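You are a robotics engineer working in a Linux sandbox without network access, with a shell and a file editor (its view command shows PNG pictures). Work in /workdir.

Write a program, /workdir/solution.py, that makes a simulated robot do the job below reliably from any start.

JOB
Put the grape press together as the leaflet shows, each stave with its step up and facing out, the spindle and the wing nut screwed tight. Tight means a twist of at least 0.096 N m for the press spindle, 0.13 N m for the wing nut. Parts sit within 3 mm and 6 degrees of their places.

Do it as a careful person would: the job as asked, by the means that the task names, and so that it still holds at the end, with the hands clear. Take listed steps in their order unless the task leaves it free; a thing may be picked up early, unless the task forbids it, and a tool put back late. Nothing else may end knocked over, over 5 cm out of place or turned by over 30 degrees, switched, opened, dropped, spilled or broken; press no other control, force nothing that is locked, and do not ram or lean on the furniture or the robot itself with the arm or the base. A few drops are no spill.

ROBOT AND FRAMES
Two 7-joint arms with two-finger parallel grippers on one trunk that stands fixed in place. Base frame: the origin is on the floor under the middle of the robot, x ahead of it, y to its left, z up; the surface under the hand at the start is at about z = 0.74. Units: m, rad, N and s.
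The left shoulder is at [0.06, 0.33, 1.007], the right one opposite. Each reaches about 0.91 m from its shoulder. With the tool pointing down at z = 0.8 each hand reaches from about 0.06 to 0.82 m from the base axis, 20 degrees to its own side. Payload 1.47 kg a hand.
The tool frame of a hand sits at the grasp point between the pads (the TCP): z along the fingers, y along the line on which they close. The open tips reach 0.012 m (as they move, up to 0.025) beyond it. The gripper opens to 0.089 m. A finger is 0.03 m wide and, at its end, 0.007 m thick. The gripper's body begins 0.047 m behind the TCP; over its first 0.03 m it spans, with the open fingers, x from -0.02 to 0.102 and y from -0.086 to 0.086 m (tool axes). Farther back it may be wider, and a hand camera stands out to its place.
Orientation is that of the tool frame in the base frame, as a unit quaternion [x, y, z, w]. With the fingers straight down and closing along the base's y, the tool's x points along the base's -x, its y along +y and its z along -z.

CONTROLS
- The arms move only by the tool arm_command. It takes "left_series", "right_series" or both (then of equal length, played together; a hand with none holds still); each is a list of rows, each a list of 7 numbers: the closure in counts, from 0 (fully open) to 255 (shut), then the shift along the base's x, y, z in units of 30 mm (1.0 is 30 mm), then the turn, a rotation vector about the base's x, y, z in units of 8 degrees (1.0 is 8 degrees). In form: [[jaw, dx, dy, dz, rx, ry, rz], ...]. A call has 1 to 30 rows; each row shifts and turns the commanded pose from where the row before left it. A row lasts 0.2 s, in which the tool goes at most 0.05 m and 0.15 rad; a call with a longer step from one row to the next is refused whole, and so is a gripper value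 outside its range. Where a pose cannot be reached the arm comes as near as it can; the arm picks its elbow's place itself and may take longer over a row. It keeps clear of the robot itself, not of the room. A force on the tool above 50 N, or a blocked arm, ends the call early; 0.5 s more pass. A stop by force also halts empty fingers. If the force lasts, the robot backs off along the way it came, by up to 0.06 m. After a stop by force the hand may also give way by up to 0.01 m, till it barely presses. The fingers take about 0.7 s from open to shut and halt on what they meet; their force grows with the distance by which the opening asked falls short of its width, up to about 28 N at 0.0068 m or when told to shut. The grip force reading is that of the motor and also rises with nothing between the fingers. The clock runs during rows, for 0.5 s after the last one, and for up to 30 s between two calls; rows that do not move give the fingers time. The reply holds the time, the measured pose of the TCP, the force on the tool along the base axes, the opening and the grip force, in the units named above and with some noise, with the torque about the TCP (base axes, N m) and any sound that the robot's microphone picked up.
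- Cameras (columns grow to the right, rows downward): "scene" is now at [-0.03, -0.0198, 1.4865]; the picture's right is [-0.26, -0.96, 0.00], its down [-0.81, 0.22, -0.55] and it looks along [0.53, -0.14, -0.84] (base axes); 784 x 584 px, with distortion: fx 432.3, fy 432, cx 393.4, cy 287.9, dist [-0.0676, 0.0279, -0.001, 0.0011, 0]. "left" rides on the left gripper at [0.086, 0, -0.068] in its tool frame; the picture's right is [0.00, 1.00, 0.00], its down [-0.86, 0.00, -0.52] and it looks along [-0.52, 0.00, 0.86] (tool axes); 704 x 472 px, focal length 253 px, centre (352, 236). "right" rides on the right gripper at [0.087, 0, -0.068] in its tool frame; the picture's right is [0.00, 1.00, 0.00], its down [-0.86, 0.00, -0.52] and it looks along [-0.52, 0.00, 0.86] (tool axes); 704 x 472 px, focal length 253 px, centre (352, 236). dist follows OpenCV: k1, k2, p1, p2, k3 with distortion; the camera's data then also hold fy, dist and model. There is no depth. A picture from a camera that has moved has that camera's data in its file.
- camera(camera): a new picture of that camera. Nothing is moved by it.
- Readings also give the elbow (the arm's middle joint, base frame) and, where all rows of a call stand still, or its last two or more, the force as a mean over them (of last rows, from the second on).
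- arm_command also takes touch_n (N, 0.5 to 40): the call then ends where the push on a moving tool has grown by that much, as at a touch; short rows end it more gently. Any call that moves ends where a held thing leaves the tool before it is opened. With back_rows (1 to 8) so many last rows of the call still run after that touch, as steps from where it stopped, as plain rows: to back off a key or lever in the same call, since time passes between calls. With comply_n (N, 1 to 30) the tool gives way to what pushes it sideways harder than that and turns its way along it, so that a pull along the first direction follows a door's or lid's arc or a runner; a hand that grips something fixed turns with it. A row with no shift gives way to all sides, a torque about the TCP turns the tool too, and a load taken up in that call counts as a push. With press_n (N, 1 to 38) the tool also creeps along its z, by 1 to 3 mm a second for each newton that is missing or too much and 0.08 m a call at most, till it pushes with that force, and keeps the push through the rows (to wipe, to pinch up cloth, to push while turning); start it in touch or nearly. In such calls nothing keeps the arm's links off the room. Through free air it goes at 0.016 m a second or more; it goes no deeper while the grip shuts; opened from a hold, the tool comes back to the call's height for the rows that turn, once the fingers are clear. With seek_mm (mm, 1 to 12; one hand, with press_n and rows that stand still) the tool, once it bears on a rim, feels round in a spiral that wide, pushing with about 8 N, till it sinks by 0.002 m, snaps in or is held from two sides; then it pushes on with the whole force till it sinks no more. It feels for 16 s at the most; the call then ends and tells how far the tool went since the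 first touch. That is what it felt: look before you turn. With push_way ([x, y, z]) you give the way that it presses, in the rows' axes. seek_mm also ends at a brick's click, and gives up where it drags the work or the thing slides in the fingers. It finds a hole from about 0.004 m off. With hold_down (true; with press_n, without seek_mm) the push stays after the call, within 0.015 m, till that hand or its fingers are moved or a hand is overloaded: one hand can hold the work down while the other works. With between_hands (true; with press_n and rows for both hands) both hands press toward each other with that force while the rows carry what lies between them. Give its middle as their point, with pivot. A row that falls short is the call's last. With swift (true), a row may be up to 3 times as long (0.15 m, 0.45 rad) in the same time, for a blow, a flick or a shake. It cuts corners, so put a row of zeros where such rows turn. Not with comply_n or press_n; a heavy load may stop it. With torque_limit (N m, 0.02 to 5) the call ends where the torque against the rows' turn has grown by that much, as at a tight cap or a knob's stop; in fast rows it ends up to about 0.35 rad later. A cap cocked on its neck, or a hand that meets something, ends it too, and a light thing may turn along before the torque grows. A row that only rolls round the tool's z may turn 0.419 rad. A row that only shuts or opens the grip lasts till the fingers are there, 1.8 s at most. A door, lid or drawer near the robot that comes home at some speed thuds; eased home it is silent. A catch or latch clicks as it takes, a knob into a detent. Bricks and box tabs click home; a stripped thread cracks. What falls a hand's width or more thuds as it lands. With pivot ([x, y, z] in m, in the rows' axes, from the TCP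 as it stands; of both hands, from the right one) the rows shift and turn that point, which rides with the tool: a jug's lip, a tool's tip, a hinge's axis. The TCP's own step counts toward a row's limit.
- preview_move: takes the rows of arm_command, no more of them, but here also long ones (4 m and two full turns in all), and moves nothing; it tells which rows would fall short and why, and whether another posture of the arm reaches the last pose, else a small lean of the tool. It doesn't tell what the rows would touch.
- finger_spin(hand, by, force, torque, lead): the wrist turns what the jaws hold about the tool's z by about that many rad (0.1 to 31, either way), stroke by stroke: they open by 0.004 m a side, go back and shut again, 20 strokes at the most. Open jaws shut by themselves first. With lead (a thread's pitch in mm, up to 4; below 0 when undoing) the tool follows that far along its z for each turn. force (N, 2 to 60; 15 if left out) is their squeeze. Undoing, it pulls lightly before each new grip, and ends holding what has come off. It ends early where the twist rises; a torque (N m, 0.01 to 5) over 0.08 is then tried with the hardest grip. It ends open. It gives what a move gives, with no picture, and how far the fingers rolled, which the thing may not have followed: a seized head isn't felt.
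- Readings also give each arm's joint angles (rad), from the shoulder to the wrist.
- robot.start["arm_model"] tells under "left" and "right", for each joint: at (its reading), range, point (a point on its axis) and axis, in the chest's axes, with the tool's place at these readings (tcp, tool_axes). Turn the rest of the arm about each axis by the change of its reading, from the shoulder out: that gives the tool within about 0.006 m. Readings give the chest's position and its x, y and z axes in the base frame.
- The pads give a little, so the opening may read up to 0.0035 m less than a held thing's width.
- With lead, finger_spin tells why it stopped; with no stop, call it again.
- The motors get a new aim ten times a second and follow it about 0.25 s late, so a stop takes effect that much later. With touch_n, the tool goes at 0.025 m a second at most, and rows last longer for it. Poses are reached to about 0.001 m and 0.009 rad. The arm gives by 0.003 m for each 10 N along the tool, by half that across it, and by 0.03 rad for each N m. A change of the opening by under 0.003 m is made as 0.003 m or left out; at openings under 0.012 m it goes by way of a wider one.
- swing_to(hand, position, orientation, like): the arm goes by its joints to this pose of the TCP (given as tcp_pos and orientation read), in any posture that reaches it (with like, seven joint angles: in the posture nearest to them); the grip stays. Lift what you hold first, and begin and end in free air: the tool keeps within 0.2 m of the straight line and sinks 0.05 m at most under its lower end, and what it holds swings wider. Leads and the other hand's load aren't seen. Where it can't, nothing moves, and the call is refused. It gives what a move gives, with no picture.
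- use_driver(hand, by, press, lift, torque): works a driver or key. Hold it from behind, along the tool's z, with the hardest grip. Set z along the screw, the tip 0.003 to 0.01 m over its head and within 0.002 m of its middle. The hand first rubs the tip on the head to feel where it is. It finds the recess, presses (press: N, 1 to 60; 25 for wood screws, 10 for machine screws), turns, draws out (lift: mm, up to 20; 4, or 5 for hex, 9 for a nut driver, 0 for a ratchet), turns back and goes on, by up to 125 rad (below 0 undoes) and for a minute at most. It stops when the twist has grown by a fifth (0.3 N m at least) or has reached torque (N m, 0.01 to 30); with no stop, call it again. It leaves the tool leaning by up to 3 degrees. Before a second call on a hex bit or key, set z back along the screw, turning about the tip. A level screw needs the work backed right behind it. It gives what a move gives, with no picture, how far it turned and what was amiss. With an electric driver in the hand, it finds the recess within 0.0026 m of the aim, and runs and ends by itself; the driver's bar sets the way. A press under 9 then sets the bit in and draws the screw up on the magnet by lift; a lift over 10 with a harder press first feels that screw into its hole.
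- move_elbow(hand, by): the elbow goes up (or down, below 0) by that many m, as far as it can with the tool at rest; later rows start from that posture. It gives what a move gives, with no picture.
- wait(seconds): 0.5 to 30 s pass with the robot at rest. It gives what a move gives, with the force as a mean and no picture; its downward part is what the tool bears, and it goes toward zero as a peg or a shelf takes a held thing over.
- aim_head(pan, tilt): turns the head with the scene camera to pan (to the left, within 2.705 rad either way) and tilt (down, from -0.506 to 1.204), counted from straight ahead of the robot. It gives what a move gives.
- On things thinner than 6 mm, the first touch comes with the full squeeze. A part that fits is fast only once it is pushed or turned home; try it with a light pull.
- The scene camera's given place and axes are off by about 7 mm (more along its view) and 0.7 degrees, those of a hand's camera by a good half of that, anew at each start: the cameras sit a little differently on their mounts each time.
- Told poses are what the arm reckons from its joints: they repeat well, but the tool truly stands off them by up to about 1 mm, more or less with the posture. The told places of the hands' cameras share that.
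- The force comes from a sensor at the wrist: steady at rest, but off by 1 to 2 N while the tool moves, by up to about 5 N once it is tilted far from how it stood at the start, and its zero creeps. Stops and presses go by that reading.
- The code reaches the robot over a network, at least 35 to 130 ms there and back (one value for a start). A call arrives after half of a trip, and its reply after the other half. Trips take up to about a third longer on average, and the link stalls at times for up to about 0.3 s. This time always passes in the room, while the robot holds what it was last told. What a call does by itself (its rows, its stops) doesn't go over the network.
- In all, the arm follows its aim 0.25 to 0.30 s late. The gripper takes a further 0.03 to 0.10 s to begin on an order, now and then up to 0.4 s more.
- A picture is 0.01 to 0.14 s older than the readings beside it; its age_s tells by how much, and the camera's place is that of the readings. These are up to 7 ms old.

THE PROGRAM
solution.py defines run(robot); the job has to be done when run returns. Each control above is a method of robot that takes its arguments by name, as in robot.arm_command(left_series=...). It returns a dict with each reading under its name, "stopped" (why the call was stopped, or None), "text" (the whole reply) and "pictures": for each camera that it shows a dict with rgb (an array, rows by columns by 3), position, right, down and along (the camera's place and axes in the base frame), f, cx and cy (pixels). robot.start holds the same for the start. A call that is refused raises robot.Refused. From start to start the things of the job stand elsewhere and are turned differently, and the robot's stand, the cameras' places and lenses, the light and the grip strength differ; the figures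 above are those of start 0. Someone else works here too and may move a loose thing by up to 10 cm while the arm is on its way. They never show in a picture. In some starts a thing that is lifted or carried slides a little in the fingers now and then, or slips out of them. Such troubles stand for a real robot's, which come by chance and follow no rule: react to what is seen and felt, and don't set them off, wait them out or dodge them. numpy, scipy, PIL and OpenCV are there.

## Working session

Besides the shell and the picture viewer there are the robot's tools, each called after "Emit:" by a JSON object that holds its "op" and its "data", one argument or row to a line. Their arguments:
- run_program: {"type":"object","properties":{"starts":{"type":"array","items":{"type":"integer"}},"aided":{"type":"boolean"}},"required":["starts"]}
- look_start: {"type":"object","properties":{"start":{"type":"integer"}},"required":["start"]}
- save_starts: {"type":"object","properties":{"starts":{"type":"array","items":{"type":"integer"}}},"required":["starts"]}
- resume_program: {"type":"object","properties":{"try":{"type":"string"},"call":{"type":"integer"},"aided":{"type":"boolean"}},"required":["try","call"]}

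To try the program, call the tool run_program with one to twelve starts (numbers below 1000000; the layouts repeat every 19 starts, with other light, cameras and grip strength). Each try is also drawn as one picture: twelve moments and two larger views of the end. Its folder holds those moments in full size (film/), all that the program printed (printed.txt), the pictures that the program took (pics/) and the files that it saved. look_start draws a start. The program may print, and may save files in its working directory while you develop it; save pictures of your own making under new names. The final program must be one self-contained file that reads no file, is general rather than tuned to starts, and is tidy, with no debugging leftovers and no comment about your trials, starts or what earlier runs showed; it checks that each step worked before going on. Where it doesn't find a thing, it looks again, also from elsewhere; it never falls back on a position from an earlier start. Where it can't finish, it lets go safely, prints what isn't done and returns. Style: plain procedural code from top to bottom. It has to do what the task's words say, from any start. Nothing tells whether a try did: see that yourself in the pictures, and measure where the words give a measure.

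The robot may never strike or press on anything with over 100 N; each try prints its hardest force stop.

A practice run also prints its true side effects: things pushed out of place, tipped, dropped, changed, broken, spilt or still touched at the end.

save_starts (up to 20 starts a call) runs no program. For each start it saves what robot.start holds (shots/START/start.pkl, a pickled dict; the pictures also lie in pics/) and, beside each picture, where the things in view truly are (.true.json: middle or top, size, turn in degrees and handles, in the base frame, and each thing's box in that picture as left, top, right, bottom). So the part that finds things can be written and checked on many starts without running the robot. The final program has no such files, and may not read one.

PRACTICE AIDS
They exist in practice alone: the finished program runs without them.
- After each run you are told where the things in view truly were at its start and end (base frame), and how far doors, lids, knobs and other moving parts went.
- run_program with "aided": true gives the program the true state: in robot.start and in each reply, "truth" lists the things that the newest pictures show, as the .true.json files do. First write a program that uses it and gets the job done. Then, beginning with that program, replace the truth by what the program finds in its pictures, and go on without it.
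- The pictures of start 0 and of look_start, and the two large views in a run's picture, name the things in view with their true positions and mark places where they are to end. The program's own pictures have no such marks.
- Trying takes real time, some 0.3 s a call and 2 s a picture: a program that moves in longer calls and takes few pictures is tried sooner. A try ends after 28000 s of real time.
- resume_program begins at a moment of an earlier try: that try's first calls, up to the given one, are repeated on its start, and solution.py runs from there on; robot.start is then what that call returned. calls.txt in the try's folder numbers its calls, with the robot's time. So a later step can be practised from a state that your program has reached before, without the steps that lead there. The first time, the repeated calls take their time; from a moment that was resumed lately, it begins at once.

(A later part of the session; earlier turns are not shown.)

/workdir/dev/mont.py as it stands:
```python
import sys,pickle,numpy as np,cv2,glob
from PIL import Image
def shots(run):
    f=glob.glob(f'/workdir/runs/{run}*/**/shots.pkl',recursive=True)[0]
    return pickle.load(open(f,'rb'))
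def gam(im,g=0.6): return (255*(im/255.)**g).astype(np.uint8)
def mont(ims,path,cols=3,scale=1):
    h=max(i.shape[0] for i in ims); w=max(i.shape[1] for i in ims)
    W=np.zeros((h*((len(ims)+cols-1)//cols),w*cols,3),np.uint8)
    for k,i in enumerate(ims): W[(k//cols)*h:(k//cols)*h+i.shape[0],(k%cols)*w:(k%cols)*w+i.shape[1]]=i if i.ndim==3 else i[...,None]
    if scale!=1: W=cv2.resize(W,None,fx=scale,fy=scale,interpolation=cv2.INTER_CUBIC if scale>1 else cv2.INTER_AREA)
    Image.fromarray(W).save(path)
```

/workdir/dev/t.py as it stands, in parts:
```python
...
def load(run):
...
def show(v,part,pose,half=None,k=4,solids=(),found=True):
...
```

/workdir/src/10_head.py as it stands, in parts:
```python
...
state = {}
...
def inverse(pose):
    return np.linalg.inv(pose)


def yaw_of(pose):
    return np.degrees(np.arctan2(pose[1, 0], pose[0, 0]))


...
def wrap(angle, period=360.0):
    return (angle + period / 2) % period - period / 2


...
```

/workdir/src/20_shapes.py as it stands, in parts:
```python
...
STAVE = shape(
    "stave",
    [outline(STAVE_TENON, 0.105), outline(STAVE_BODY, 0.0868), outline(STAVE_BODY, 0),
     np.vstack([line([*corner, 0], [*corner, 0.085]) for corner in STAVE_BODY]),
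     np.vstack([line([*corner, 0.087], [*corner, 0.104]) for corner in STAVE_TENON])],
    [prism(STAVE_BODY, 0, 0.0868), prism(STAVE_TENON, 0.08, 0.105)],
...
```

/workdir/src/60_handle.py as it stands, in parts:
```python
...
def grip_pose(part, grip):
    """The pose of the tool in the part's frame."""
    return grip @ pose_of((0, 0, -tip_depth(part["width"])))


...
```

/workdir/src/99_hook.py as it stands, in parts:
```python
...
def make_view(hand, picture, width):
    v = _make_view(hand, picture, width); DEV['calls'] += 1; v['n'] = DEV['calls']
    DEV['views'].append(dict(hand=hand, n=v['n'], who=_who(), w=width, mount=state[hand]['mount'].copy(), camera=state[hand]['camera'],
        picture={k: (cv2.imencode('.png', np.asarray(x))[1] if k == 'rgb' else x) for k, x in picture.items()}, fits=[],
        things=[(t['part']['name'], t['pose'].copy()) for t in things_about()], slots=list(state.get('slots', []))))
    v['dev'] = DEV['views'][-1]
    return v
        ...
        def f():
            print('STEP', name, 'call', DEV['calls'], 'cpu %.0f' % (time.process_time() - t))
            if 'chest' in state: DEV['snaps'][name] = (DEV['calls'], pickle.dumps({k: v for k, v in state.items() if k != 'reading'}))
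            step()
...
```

Emit:
{"op": "run_program", "data": {
  "starts": [19,21,0]
}}

```text
start 19: the program ran to its end; ended at 432 s after 239 calls; force stops 0; side effects: pr stave11 is still touched; picture: runs/016_start19/film.png
truly, at the start (base frame, m): press base middle [0.499, -0.19, 0.774], turned -90.0 degrees; drain disc middle [0.357, -0.57, 0.748], turned 14.0 degrees; pocket hoop middle [0.545, -0.44, 0.751], turned -90.0 degrees; oak stave middle [0.539, 0.227, 0.798], turned -92.0 degrees; oak stave middle [0.538, 0.177, 0.798], turned -92.0 degrees; oak stave middle [0.536, 0.127, 0.798], turned -92.0 degrees; oak stave middle [0.534, 0.077, 0.798], turned -92.0 degrees; oak stave middle [0.532, 0.027, 0.798], turned -92.0 degrees; oak stave middle [0.53, -0.023, 0.798], turned -92.0 degrees; oak stave middle [0.599, 0.225, 0.798], turned -92.0 degrees; oak stave middle [0.598, 0.175, 0.798], turned -92.0 degrees; oak stave middle [0.596, 0.125, 0.798], turned -92.0 degrees; oak stave middle [0.594, 0.075, 0.798], turned -92.0 degrees; oak stave middle [0.592, 0.025, 0.798], turned -92.0 degrees; oak stave middle [0.59, -0.025, 0.798], turned -92.0 degrees; top hoop middle [0.373, 0.066, 0.75], turned -82.0 degrees
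truly, at the end (base frame, m): press base middle [0.499, -0.19, 0.774], turned -90.0 degrees; drain disc middle [0.512, -0.189, 0.788], turned 97.0 degrees; pocket hoop middle [0.513, -0.19, 0.791], turned -90.0 degrees; oak stave middle [0.539, 0.227, 0.798], turned -92.0 degrees; oak stave middle [0.538, 0.177, 0.798], turned -92.0 degrees; oak stave middle [0.536, 0.127, 0.798], turned -92.0 degrees; oak stave middle [0.587, -0.19, 0.832], turned 90.0 degrees; oak stave middle [0.55, -0.254, 0.832], turned 30.0 degrees; oak stave middle [0.513, -0.264, 0.832], turned 0.0 degrees; oak stave middle [0.599, 0.225, 0.798], turned -92.0 degrees; oak stave middle [0.598, 0.175, 0.798], turned -92.0 degrees; oak stave middle [0.596, 0.125, 0.798], turned -92.0 degrees; oak stave middle [0.594, 0.075, 0.798], turned -92.0 degrees; oak stave middle [0.577, -0.153, 0.833], turned 120.0 degrees; oak stave middle [0.577, -0.227, 0.832], turned 60.0 degrees; top hoop middle [0.373, 0.066, 0.75], turned -82.0 degrees
TROUBLE c239 a stave doesn't go down in its pocket
CRASH ution.py", line 1108, in run
    _run(r)
    ~~~~^^^
  File "solution.py", line 1012, in run
    recover(reason)
    ~~~~~~~^^^^^^^^
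  File "solution.py", line 1024, in recover
    raise RuntimeError(reason)
RuntimeError: a stave doesn't go down in its pocket

END calls 239 cpu 28

start 21: the program ran to its end; ended at 331 s after 181 calls; force stops 0; side effects: pr stave5 is still touched; picture: runs/016_start21/film.png
truly, at the start (base frame, m): press base middle [0.599, -0.14, 0.774], turned -90.0 degrees; drain disc middle [0.44, -0.535, 0.748], turned 143.0 degrees; pocket hoop middle [0.635, -0.397, 0.751], turned -88.0 degrees; oak stave middle [0.654, 0.297, 0.798], turned -91.0 degrees; oak stave middle [0.653, 0.247, 0.798], turned -91.0 degrees; oak stave middle [0.652, 0.197, 0.798], turned -91.0 degrees; oak stave middle [0.651, 0.147, 0.798], turned -91.0 degrees; oak stave middle [0.649, 0.097, 0.798], turned -91.0 degrees; oak stave middle [0.648, 0.047, 0.798], turned -91.0 degrees; oak stave middle [0.714, 0.296, 0.798], turned -91.0 degrees; oak stave middle [0.713, 0.246, 0.798], turned -91.0 degrees; oak stave middle [0.712, 0.196, 0.798], turned -91.0 degrees; oak stave middle [0.71, 0.146, 0.798], turned -91.0 degrees; oak stave middle [0.709, 0.096, 0.798], turned -91.0 degrees; oak stave middle [0.708, 0.046, 0.798], turned -91.0 degrees; top hoop middle [0.5, 0.098, 0.75], turned -99.0 degrees
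truly, at the end (base frame, m): press base middle [0.599, -0.14, 0.774], turned -90.0 degrees; drain disc middle [0.612, -0.139, 0.788], turned -143.0 degrees; pocket hoop middle [0.613, -0.139, 0.791], turned -90.0 degrees; oak stave middle [0.654, 0.297, 0.798], turned -91.0 degrees; oak stave middle [0.653, 0.247, 0.798], turned -91.0 degrees; oak stave middle [0.652, 0.197, 0.798], turned -91.0 degrees; oak stave middle [0.613, -0.213, 0.832], turned 0.0 degrees; oak stave middle [0.65, -0.204, 0.833], turned 30.0 degrees; oak stave middle [0.648, 0.047, 0.798], turned -91.0 degrees; oak stave middle [0.714, 0.296, 0.798], turned -91.0 degrees; oak stave middle [0.713, 0.246, 0.798], turned -91.0 degrees; oak stave middle [0.712, 0.196, 0.798], turned -91.0 degrees; oak stave middle [0.71, 0.146, 0.798], turned -91.0 degrees; oak stave middle [0.709, 0.096, 0.798], turned -91.0 degrees; oak stave middle [0.708, 0.046, 0.798], turned -91.0 degrees; top hoop middle [0.5, 0.098, 0.75], turned -99.0 degrees
TROUBLE c181 a stave doesn't go down in its pocket
CRASH ution.py", line 1108, in run
    _run(r)
    ~~~~^^^
  File "solution.py", line 1012, in run
    recover(reason)
    ~~~~~~~^^^^^^^^
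  File "solution.py", line 1024, in recover
    raise RuntimeError(reason)
RuntimeError: a stave doesn't go down in its pocket

END calls 181 cpu 28

start 0: the program ran to its end; ended at 482 s after 292 calls; force stops 0; side effects: pr stave12 is still touched; picture: runs/016_start0/film.png
truly, at the start (base frame, m): press base middle [0.499, -0.19, 0.774], turned -90.0 degrees; drain disc middle [0.357, -0.57, 0.748], turned 14.0 degrees; pocket hoop middle [0.545, -0.44, 0.751], turned -90.0 degrees; oak stave middle [0.539, 0.227, 0.798], turned -92.0 degrees; oak stave middle [0.538, 0.177, 0.798], turned -92.0 degrees; oak stave middle [0.536, 0.127, 0.798], turned -92.0 degrees; oak stave middle [0.534, 0.077, 0.798], turned -92.0 degrees; oak stave middle [0.532, 0.027, 0.798], turned -92.0 degrees; oak stave middle [0.53, -0.023, 0.798], turned -92.0 degrees; oak stave middle [0.599, 0.225, 0.798], turned -92.0 degrees; oak stave middle [0.598, 0.175, 0.798], turned -92.0 degrees; oak stave middle [0.596, 0.125, 0.798], turned -92.0 degrees; oak stave middle [0.594, 0.075, 0.798], turned -92.0 degrees; oak stave middle [0.592, 0.025, 0.798], turned -92.0 degrees; oak stave middle [0.59, -0.025, 0.798], turned -92.0 degrees; top hoop middle [0.373, 0.066, 0.75], turned -82.0 degrees
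truly, at the end (base frame, m): press base middle [0.499, -0.19, 0.774], turned -90.0 degrees; drain disc middle [0.511, -0.19, 0.788], turned 97.0 degrees; pocket hoop middle [0.512, -0.189, 0.791], turned -90.0 degrees; oak stave middle [0.539, 0.227, 0.798], turned -92.0 degrees; oak stave middle [0.538, 0.177, 0.798], turned -92.0 degrees; oak stave middle [0.536, 0.127, 0.798], turned -92.0 degrees; oak stave middle [0.534, 0.077, 0.798], turned -92.0 degrees; oak stave middle [0.55, -0.253, 0.832], turned 30.0 degrees; oak stave middle [0.513, -0.264, 0.832], turned 0.0 degrees; oak stave middle [0.599, 0.225, 0.798], turned -92.0 degrees; oak stave middle [0.598, 0.175, 0.798], turned -92.0 degrees; oak stave middle [0.596, 0.125, 0.798], turned -92.0 degrees; oak stave middle [0.594, 0.075, 0.798], turned -92.0 degrees; oak stave middle [0.592, 0.025, 0.798], turned -92.0 degrees; oak stave middle [0.577, -0.226, 0.853], turned 60.0 degrees; top hoop middle [0.373, 0.066, 0.75], turned -82.0 degrees
TROUBLE c108 the drain disc wasn't found
TROUBLE c292 a stave doesn't go down in its pocket
CRASH ution.py", line 1108, in run
    _run(r)
    ~~~~^^^
  File "solution.py", line 1012, in run
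    recover(reason)
    ~~~~~~~^^^^^^^^
  File "solution.py", line 1024, in recover
    raise RuntimeError(reason)
RuntimeError: a stave doesn't go down in its pocket

END calls 292 cpu 32
```

```bash
cd /workdir; for s in 19 21 0; do echo == $s; grep -E "SET|HELD|TROUBLE|STEP|stand_stave|confirm" runs/016_start$s/log.txt | grep -v "^ c" | cut -c1-170 | sed 's#[a-z_/]*/\([a-z_]*/[a-z_]*\) #\1 #' | head -40; done; tail -12 runs/016_start19/log.txt | head -4 >/dev/null; grep -B9 "TROUBLE" runs/016_start19/log.txt | head -10| cut -c1-200;  grep -B9 "TROUBLE" runs/016_start21/log.txt | head -10| cut -c1-200
```

```text
== 19
STEP the press base call 0 cpu 0
STEP the drain disc call 64 cpu 24
  HELD drain disc [-0.6 0.1 1.0|-0.0 t0.2]
  SET drain disc right calls 3 off [0.2 0.3 0.2]
   FIT v83 put_on/confirm drain disc [512.1 -189.6 779.4|90.1 t0.0] q0.95 moved [0.4 0.3 0.1|0.0 t0.0]
STEP the pocket hoop call 83 cpu 25
  HELD pocket hoop [-0.8 0.2 -0.3|0.0 t0.4]
  SET pocket hoop right calls 3 off [ 0.4  0.1 -0.2]
   FIT v103 put_on/confirm pocket hoop [511.6 -190.3 779.5|0.4 t0.1] q0.90 moved [-0.1 0.0 0.1|0.2 t0.1]
STEP the seven back staves call 103 cpu 25
   FIT v108 sight/refit stave rack [563.9 101.6 739.3|178.0 t0.0] q0.88 moved [-0.5 -0.4 0.0|-0.1 t0.0]
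   FIT v116 stand_staves/stand_stave stave [511.8 -264.5 824.5|-90.1 t0.3] q0.66 moved [-0.4 0.5 0.0|0.0 t0.0]
   FIT v116 see_pockets/refit pocket hoop [511.2 -189.7 779.5|0.3 t0.0] q0.92 moved [-0.5 -0.4 0.2|0.2 t0.0]
  SET stave right calls 3 off [0.8 0.3 2.2]
   FIT v126 sight/refit stave rack [563.7 101.6 739.3|178.1 t0.0] q0.91 moved [0.2 0.0 0.0|0.0 t0.0]
   FIT v134 stand_staves/stand_stave stave [548.3 -254.1 824.6|-59.6 t0.1] q0.86 moved [-0.6 -0.6 -0.0|0.0 t0.0]
   FIT v134 see_pockets/refit pocket hoop [511.4 -190.1 779.4|0.4 t0.0] q0.92 moved [0.2 -0.4 0.1|0.1 t0.0]
  SET stave right calls 12 off [-0.2  0.7 -0.8]
   FIT v153 sight/refit stave rack [563.9 101.5 739.2|178.0 t0.0] q0.92 moved [-0.2 0.1 -0.0|-0.0 t0.0]
   FIT v161 stand_staves/stand_stave stave [576.2 -227.3 824.6|-29.9 t0.2] q0.63 moved [-0.2 -0.1 -0.0|-0.0 t0.0]
   FIT v161 see_pockets/refit pocket hoop [511.6 -190.1 779.6|0.4 t0.0] q0.93 moved [0.2 0.0 0.3|-0.0 t0.0]
  SET stave right calls 3 off [ 0.1  0.3 -0.7]
   FIT v171 sight/refit stave rack [564.2 101.5 739.5|178.1 t0.0] q0.93 moved [-0.3 0.1 0.2|0.0 t0.0]
   FIT v179 stand_staves/stand_stave stave [586.0 -188.7 824.8|0.1 t0.3] q0.68 moved [-0.9 0.9 0.0|-0.1 t0.0]
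   FIT v179 see_pockets/refit pocket hoop [511.9 -190.7 779.7|0.4 t0.0] q0.90 moved [0.4 0.4 0.4|0.0 t0.0]
  SET stave right calls 12 off [-0.6  1.1 -0.5]
   FIT v198 sight/refit stave rack [564.0 101.4 739.4|178.1 t0.0] q0.94 moved [0.2 0.1 0.2|0.0 t0.0]
   FIT v206 stand_staves/stand_stave stave [574.4 -151.9 824.3|30.4 t0.2] q0.77 moved [-1.1 2.0 0.0|0.0 t0.0]
   FIT v206 see_pockets/refit pocket hoop [512.0 -190.5 779.5|0.4 t0.0] q0.91 moved [0.1 0.1 0.2|-0.0 t0.0]
  SET stave right calls 33 off [-0.4  2.1  5.7]
TROUBLE c239 a stave doesn't go down in its pocket
    ("the seven back staves", lambda: stand_staves([-90, -60, -30, 0, 30, 60, 90])),
  File "solution.py", line 910, in stand_staves
    stand_stave(hand, first, grip)
  File "solution.py", line 885, in stand_stave
== 21
STEP the press base call 0 cpu 0
STEP the drain disc call 70 cpu 25
  HELD drain disc [-0.5 -0.6 0.7|-0.0 t0.4]
  SET drain disc right calls 3 off [0.6 0.1 0.4]
   FIT v89 put_on/confirm drain disc [611.9 -139.8 780.0|74.9 t0.1] q0.95 moved [-0.4 0.0 0.8|0.0 t0.1]
STEP the pocket hoop call 89 cpu 26
  HELD pocket hoop [-0.4 0.2 -0.4|0.1 t0.4]
  SET pocket hoop right calls 3 off [ 0.2 -0.5  0.1]
   FIT v109 put_on/confirm pocket hoop [612.4 -139.7 779.9|0.0 t0.1] q0.85 moved [0.0 0.3 0.4|0.2 t0.1]
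STEP the seven back staves call 109 cpu 26
   FIT v115 sight/refit stave rack [679.7 173.7 739.7|178.8 t0.0] q0.84 moved [-0.4 -0.0 0.1|-0.1 t0.0]
   FIT v123 stand_staves/stand_stave stave [611.3 -66.6 824.7|90.0 t0.2] q0.67 moved [-0.0 1.6 0.0|-0.0 t0.0]
   FIT v123 see_pockets/refit pocket hoop [612.4 -137.2 780.0|0.0 t0.0] q0.87 moved [-0.0 -0.2 0.4|0.1 t0.0]
  SET stave left calls 3 off [ 0.4 -0.5  2.7]
   FIT v133 see_pockets/refit pocket hoop [612.9 -139.6 780.0|0.2 t0.0] q0.82 moved [-0.5 0.6 0.5|0.2 t0.0]
   FIT v133 stand_staves/retake_stave stave [612.3 -65.0 780.1|90.6 t0.0] q0.69 moved [0.6 0.3 0.0|0.4 t0.0]
   FIT v141 stand_staves/stand_stave stave [613.0 -213.0 825.2|-89.8 t0.1] q0.70 moved [-0.3 -0.5 0.0|-0.0 t0.0]
   FIT v141 see_pockets/refit pocket hoop [612.3 -139.5 780.0|0.1 t0.0] q0.86 moved [0.4 0.1 0.5|-0.1 t0.0]
  SET stave right calls 3 off [ 0.1 -0.4  0.8]
   FIT v152 sight/refit stave rack [680.0 173.7 740.0|178.8 t0.0] q0.87 moved [-0.3 -0.0 0.4|0.0 t0.0]
   FIT v160 stand_staves/stand_stave stave [611.6 -65.0 824.7|90.1 t0.1] q0.49 moved [0.2 0.8 0.0|-0.0 t0.0]
   FIT v160 see_pockets/refit pocket hoop [612.2 -137.2 779.9|0.2 t0.0] q0.90 moved [-0.1 0.3 0.3|0.1 t0.0]
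  SET stave left calls 3 off [ 0.1 -0.8 -0.3]
   FIT v170 see_pockets/refit pocket hoop [612.6 -139.4 779.9|0.2 t0.0] q0.86 moved [-0.6 -0.2 0.4|-0.0 t0.0]
   FIT v170 stand_staves/retake_stave stave [612.9 -65.6 780.0|89.6 t0.0] q0.58 moved [-0.2 -0.5 0.1|-0.5 t0.0]
   FIT v178 stand_staves/stand_stave stave [650.9 -203.1 825.4|-59.8 t0.3] q0.77 moved [-0.2 0.7 0.0|0.0 t0.0]
   FIT v178 see_pockets/refit pocket hoop [612.5 -139.7 779.9|0.2 t0.0] q0.83 moved [-0.2 -0.3 0.3|0.0 t0.0]
  SET stave right calls 3 off [0.4 0.1 3.1]
TROUBLE c181 a stave doesn't go down in its pocket
    ("the seven back staves", lambda: stand_staves([-90, -60, -30, 0, 30, 60, 90])),
  File "solution.py", line 914, in stand_staves
    stand_stave(hand, angle, grip)
  File "solution.py", line 885, in stand_stave
== 0
STEP the press base call 0 cpu 0
STEP the drain disc call 64 cpu 24
TROUBLE c108 the drain disc wasn't found
STEP the drain disc call 108 cpu 27
  HELD drain disc [-0.6 -1.9 0.1|0.0 t0.0]
  SET drain disc right calls 3 off [-0.2 -0.1  0.2]
   FIT v155 put_on/confirm drain disc [512.8 -190.7 779.7|90.0 t0.1] q0.96 moved [-0.1 0.3 0.0|-0.0 t0.1]
STEP the pocket hoop call 155 cpu 30
  HELD pocket hoop [0.1 -0.1 -0.2|-0.0 t0.2]
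  SET pocket hoop right calls 3 off [ 0.  -0.2 -0.4]
   FIT v175 put_on/confirm pocket hoop [512.4 -190.5 779.9|0.2 t0.1] q0.96 moved [0.3 0.1 -0.2|0.2 t0.1]
STEP the seven back staves call 175 cpu 30
   FIT v179 sight/refit stave rack [565.6 100.6 740.0|177.9 t0.0] q0.92 moved [-0.5 -0.5 -0.1|-0.1 t0.0]
   FIT v187 stand_staves/stand_stave stave [512.3 -264.6 824.5|-90.2 t0.4] q0.77 moved [0.2 -1.3 0.0|-0.0 t0.0]
   FIT v187 see_pockets/refit pocket hoop [512.1 -190.4 779.6|0.1 t0.0] q0.95 moved [0.0 0.3 -0.4|0.1 t0.0]
  SET stave right calls 15 off [-0.7 -0.2 -0.6]
   FIT v209 sight/refit stave rack [565.9 100.7 739.8|177.9 t0.0] q0.92 moved [-0.3 -0.1 -0.3|0.1 t0.0]
   FIT v217 stand_staves/stand_stave stave [549.3 -254.9 824.6|-60.2 t0.4] q0.69 moved [0.2 -1.5 0.0|-0.1 t0.0]
   FIT v217 see_pockets/refit pocket hoop [512.5 -190.6 779.6|0.3 t0.0] q0.95 moved [-0.6 -0.2 -0.4|0.2 t0.0]
  SET stave right calls 42 off [-2.1 -0.  -0.8]
   FIT v266 sight/refit stave rack [566.0 100.8 739.5|177.9 t0.0] q0.93 moved [-0.1 -0.1 -0.5|0.0 t0.0]
   FIT v274 stand_staves/stand_stave stave [577.1 -228.4 824.6|-29.9 t0.2] q0.68 moved [0.3 -1.5 0.0|-0.1 t0.0]
   FIT v274 see_pockets/refit pocket hoop [512.7 -190.6 779.6|0.4 t0.0] q0.95 moved [0.2 -0.0 -0.5|0.0 t0.0]
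  SET stave right calls 18 off [-0.4 -0.6 19. ]
TROUBLE c292 a stave doesn't go down in its pocket
    ("the seven back staves", lambda: stand_staves([-90, -60, -30, 0, 30, 60, 90])),
  File "solution.py", line 910, in stand_staves
    stand_stave(hand, first, grip)
  File "solution.py", line 885, in stand_stave
 c232 419 r stand_stave/set_in/set_in/move [578.0 -154.2 921.3|120.3 t0.1] F[-0.5, -0.1, 0.7] T[0.02, -0.1, 0.0] w6.8 ['stopped in row 3 (right hand): TOUCH']
 c233 420 r set_in/set_in/rise/move [578.0 -154.3 926.3|120.3 t0.1] F[-0.3, -0.2, 0.0] T[0.04, -0.04, 0.01] w6.8 
 c234 422 r stand_stave/set_in/set_in/move [577.6 -153.3 921.3|120.3 t0.1] F[-0.3, -0.3, 0.9] T[0.03, -0.03, 0.0] w6.8 
 c235 423 r stand_stave/set_in/set_in/move [577.6 -153.3 921.3|120.3 t0.1] F[0.0, -0.3, 0.7] T[0.04, -0.01, 0.0] w6.8 ['stopped in row 4 (right hand): TOUCH']
 c236 424 r set_in/set_in/rise/move [577.1 -153.5 926.2|120.3 t0.1] F[-0.2, -0.1, 0.0] T[0.02, -0.03, 0.01] w6.8 
 c237 426 r stand_stave/set_in/set_in/move [575.5 -153.2 921.0|120.3 t0.1] F[-0.1, -0.5, 0.2] T[0.08, -0.03, 0.01] w6.8 
 c238 429 r stand_stave/set_in/set_in/move [575.4 -153.3 911.8|120.3 t0.1] F[-0.5, -0.1, -0.1] T[0.0, -0.05, 0.01] w6.8 
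 c239 432 r stand_stave/set_in/set_in/move [575.4 -153.4 899.4|120.3 t0.1] F[-0.6, 0.0, 0.6] T[-0.02, -0.08, 0.0] w6.8 ['stopped in row 11 (right hand): TOUCH']
  SET stave right calls 33 off [-0.4  2.1  5.7]
TROUBLE c239 a stave doesn't go down in its pocket
 c175 317 r stand_staves/stand_stave/travel/move [613.0 -68.1 1029.2|179.8 t0.1] F[-0.2, -0.1, -0.4] T[0.0, -0.03, -0.01] w6.7 
 c176 320 r stand_staves/stand_stave/travel/swing [648.5 -201.6 1029.3|30.1 t0.1] F[-0.2, -0.2, -0.4] T[0.02, -0.02, -0.01] w6.7 
 c177 323 r stand_staves/stand_stave/travel/move [648.7 -201.4 939.5|30.2 t0.1] F[-0.4, -0.2, -0.3] T[0.02, -0.05, -0.01] w6.7 
   FIT v178 f/stand_staves/stand_stave stave [650.9 -203.1 825.4|-59.8 t0.3] q0.77 moved [-0.2 0.7 0.0|0.0 t0.0]
   FIT v178 stand_staves/stand_stave/see_pockets/refit pocket hoop [612.5 -139.7 779.9|0.2 t0.0] q0.83 moved [-0.2 -0.3 0.3|0.0 t0.0]
 c179 325 r stand_stave/set_in/set_in/move [648.6 -202.0 920.9|30.2 t0.2] F[-0.3, -0.2, -0.4] T[0.01, -0.04, -0.01] w6.7 
 c180 328 r stand_stave/set_in/set_in/move [648.5 -202.1 911.3|30.2 t0.2] F[-0.1, -0.1, -0.4] T[0.0, -0.01, 0.0] w6.7 
 c181 331 r stand_stave/set_in/set_in/move [648.5 -202.0 897.2|30.2 t0.1] F[-0.1, -0.2, 0.3] T[0.02, -0.04, -0.01] w6.7 ['stopped in row 13 (right hand): TOUCH']
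  SET stave right calls 3 off [0.4 0.1 3.1]
TROUBLE c181 a stave doesn't go down in its pocket
```

```bash
cd /workdir; grep -E "FIT.*drain disc" runs/016_start0/log.txt | cut -c1-170 | head; awk '/TROUBLE c292/{exit} {print}' runs/016_start0/log.txt | tail -48 | cut -c1-190 | sed 's#[a-z_/]*/\([a-z_]*/[a-z_]*\) #\1 #' | awk 'NR<=22 || NR>42'
```

```text
   FIT v64 f/get_ready/survey/scan/refit drain disc [357.7 -570.4 740.1|-1.2 t0.0] q0.95 moved [0.2 -0.2 -0.0|-1.2 t0.0]
   FIT v64 f/get_ready/survey/scan/refit drain disc [692.2 -608.9 740.1|-0.0 t0.0] q0.60 moved [-0.4 0.2 0.0|-0.0 t0.0]
   FIT v68 put_on/fetch/sight/refit drain disc [357.0 -570.7 740.0|-0.3 t0.0] q0.54 moved [0.3 -0.3 -0.1|0.9 t0.0]
   FIT v72 put_on/fetch/survey/scan/refit drain disc [357.6 -570.3 740.0|2.9 t0.0] q0.92 moved [0.2 -0.1 -0.0|2.9 t0.0]
   FIT v72 put_on/fetch/survey/scan/refit drain disc [692.4 -608.8 740.1|0.0 t0.0] q0.61 moved [0.0 -0.6 0.0|0.0 t0.0]
   FIT v76 put_on/fetch/sight/refit drain disc [357.0 -570.8 740.0|3.9 t0.0] q0.53 moved [0.4 -0.5 -0.0|1.0 t0.0]
   FIT v76 put_on/fetch/sight/scan/refit drain disc [357.0 -570.8 740.0|0.7 t0.0] q0.55 moved [0.4 -0.5 -0.0|0.7 t0.0]
   FIT v80 put_on/fetch/survey/scan/refit drain disc [357.7 -570.7 740.1|-1.1 t0.0] q0.95 moved [0.2 0.1 -0.0|-1.1 t0.0]
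   FIT v80 put_on/fetch/survey/scan/refit drain disc [692.1 -609.3 740.1|0.0 t0.0] q0.56 moved [-0.4 -0.5 0.0|0.0 t0.0]
   FIT v84 put_on/fetch/sight/refit drain disc [356.9 -570.8 740.0|-0.3 t0.0] q0.55 moved [0.2 -0.1 -0.0|0.9 t0.0]
 c248 401 r set_in/move [550.2 -249.2 920.7|30.4 t0.1] F[0.3, 0.2, -0.6] T[-0.04, 0.05, -0.01] w6.7 
 c249 404 r set_in/move [550.3 -249.0 915.0|30.3 t0.3] F[-0.1, 0.1, -0.1] T[-0.02, -0.03, 0.0] w6.7 ['stopped in row 10 (right hand): TOUCH']
 c250 405 r rise/move [549.8 -249.0 919.8|30.4 t0.1] F[-0.1, -0.1, -0.6] T[0.0, -0.02, -0.01] w6.7 
 c251 406 r set_in/move [548.7 -249.9 920.6|30.3 t0.1] F[0.3, 0.0, -0.6] T[-0.01, 0.05, 0.0] w6.7 
 c252 409 r set_in/move [548.2 -249.9 914.3|30.4 t0.1] F[-0.2, -0.3, 0.0] T[-0.03, 0.03, 0.0] w6.7 ['stopped in row 10 (right hand): TOUCH']
 c253 410 r rise/move [548.4 -249.0 919.0|30.4 t0.1] F[0.0, -0.1, -0.3] T[0.01, 0.0, 0.0] w6.7 
 c254 411 r set_in/move [547.8 -250.4 920.3|30.3 t0.1] F[0.2, 0.1, -0.6] T[-0.02, 0.03, 0.0] w6.7 
 c255 414 r set_in/move [548.0 -250.5 913.6|30.3 t0.1] F[-0.2, -0.1, -0.2] T[-0.1, 0.03, 0.0] w6.7 ['stopped in row 11 (right hand): TOUCH']
 c256 415 r rise/move [548.3 -250.4 919.0|30.3 t0.1] F[-0.1, 0.0, -0.5] T[0.01, -0.01, -0.01] w6.7 
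 c257 416 r set_in/move [547.3 -251.5 921.0|30.3 t0.1] F[0.1, 0.0, -0.4] T[0.0, 0.02, 0.0] w6.7 
 c258 419 r set_in/move [547.8 -251.7 911.4|30.4 t0.1] F[0.0, 0.1, -0.4] T[-0.03, 0.0, -0.01] w6.7 
 c259 423 r set_in/move [547.7 -251.5 893.0|30.4 t0.3] F[0.6, -0.2, 2.1] T[0.05, 0.0, 0.0] w6.7 
  SET stave right calls 42 off [-2.1 -0.  -0.8]
 c260 424 r let_go/set_jaws [547.7 -251.7 891.9|30.4 t0.3] F[0.0, -0.1, 0.1] T[-0.02, 0.02, -0.01] w16.8 
 c261 426 r rise/move [547.4 -251.7 916.8|30.4 t0.3] F[0.1, 0.0, -0.5] T[-0.01, 0.01, -0.01] w16.8 
 c262 427 r travel/move [547.3 -252.0 939.9|30.3 t0.0] F[-0.2, 0.0, -0.4] T[-0.01, -0.03, 0.0] w16.8 
 c263 431 r travel/swing [593.8 -25.1 939.5|-92.1 t0.1] F[0.0, 0.1, -0.3] T[-0.02, 0.0, 0.0] w16.8 
 c264 432 r travel/move [594.1 -25.4 934.6|-91.9 t0.1] F[0.0, 0.1, -0.2] T[-0.02, 0.0, 0.0] w16.8 
 c265 433 r sight/set_jaws [594.1 -25.4 934.5|-91.9 t0.1] F[0.2, 0.0, -0.2] T[-0.01, 0.02, 0.0] w23.9 
   FIT v266 sight/refit stave rack [566.0 100.8 739.5|177.9 t0.0] q0.93 moved [-0.1 -0.1 -0.5|0.0 t0.0]
 c267 435 r grasp/move [593.5 -25.5 883.9|-91.9 t0.1] F[-0.1, -0.1, -0.6] T[0.01, -0.02, -0.01] w23.9 
 c268 438 r grasp/move [593.9 -25.3 858.6|-91.9 t0.1] F[0.0, 0.0, -0.3] T[-0.01, 0.0, -0.01] w23.9 
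 c288 475 r set_in/move [574.2 -224.8 912.8|60.3 t0.2] F[-0.1, -0.1, -0.7] T[-0.05, 0.02, 0.0] w6.7 ['stopped in row 11 (right hand): TOUCH']
 c289 476 r rise/move [574.4 -224.6 918.4|60.3 t0.0] F[-0.2, -0.2, -0.7] T[0.02, -0.03, -0.01] w6.7 
 c290 478 r set_in/move [575.2 -225.3 921.3|60.3 t0.0] F[-0.3, -0.1, -0.6] T[0.01, -0.04, -0.01] w6.7 
 c291 481 r set_in/move [574.9 -225.2 912.7|60.3 t0.2] F[-0.1, -0.3, -0.4] T[0.03, 0.0, 0.0] w6.7 ['stopped in row 12 (right hand): TOUCH']
 c292 482 r set_in/move [575.0 -225.2 912.7|60.3 t0.2] F[-0.4, -0.3, -0.5] T[0.02, -0.05, 0.0] w6.7 ['stopped in row 3 (right hand): TOUCH']
  SET stave right calls 18 off [-0.4 -0.6 19. ]
```

```bash
cd /workdir; cat >> dev/t.py <<'E'
def loadrun(run):
    D=pickle.load(open(f'/workdir/runs/{run}/dev.pkl','rb')); V={}
    for d in D['views']:
        p=dict(d['picture']); p['rgb']=cv2.imdecode(p['rgb'],1); h=d['hand']
        state[h]=dict(camera=d['camera'],mount=d['mount'])
        v=make_view(h,p,d['w']); v.update(rgb=p['rgb'],dev=d); V[d['n']]=v
    return V
def use(v): state[v['hand']]=dict(camera=v['dev']['camera'],mount=v['dev']['mount'],table=0.74); return v
def fitted(v,name,k=-1): return [f for f in v['dev']['fits'] if f[0]==name][k][1]
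E
cat > dev/t11.py <<'E'
exec(open('/workdir/dev/t.py').read())
grip=grip_pose(STAVE,STAVE['grips'][0]); ims=[]
for run,ns in (('016_start0',(187,217)),('016_start19',(116,206)),('016_start21',(123,178))):
    V=loadrun(run)
    for n in ns:
        v=use(V[n]); g=min([grip_pose(STAVE,g) for g in STAVE['grips']],key=lambda g:abs(wrap(yaw_of(v['tool']@inverse(g))-yaw_of(fitted(v,'stave')))))
        ims.append(show(v,STAVE,v['tool']@inverse(g),half=80,k=3.6))
mont(ims,'pics/a.png',3)
V=loadrun('016_start0'); mont([gam(V[187]['rgb']),gam(V[68]['rgb'],1)],'pics/b.png',2)
E
python3 dev/t11.py
```

```text
(no output)
```

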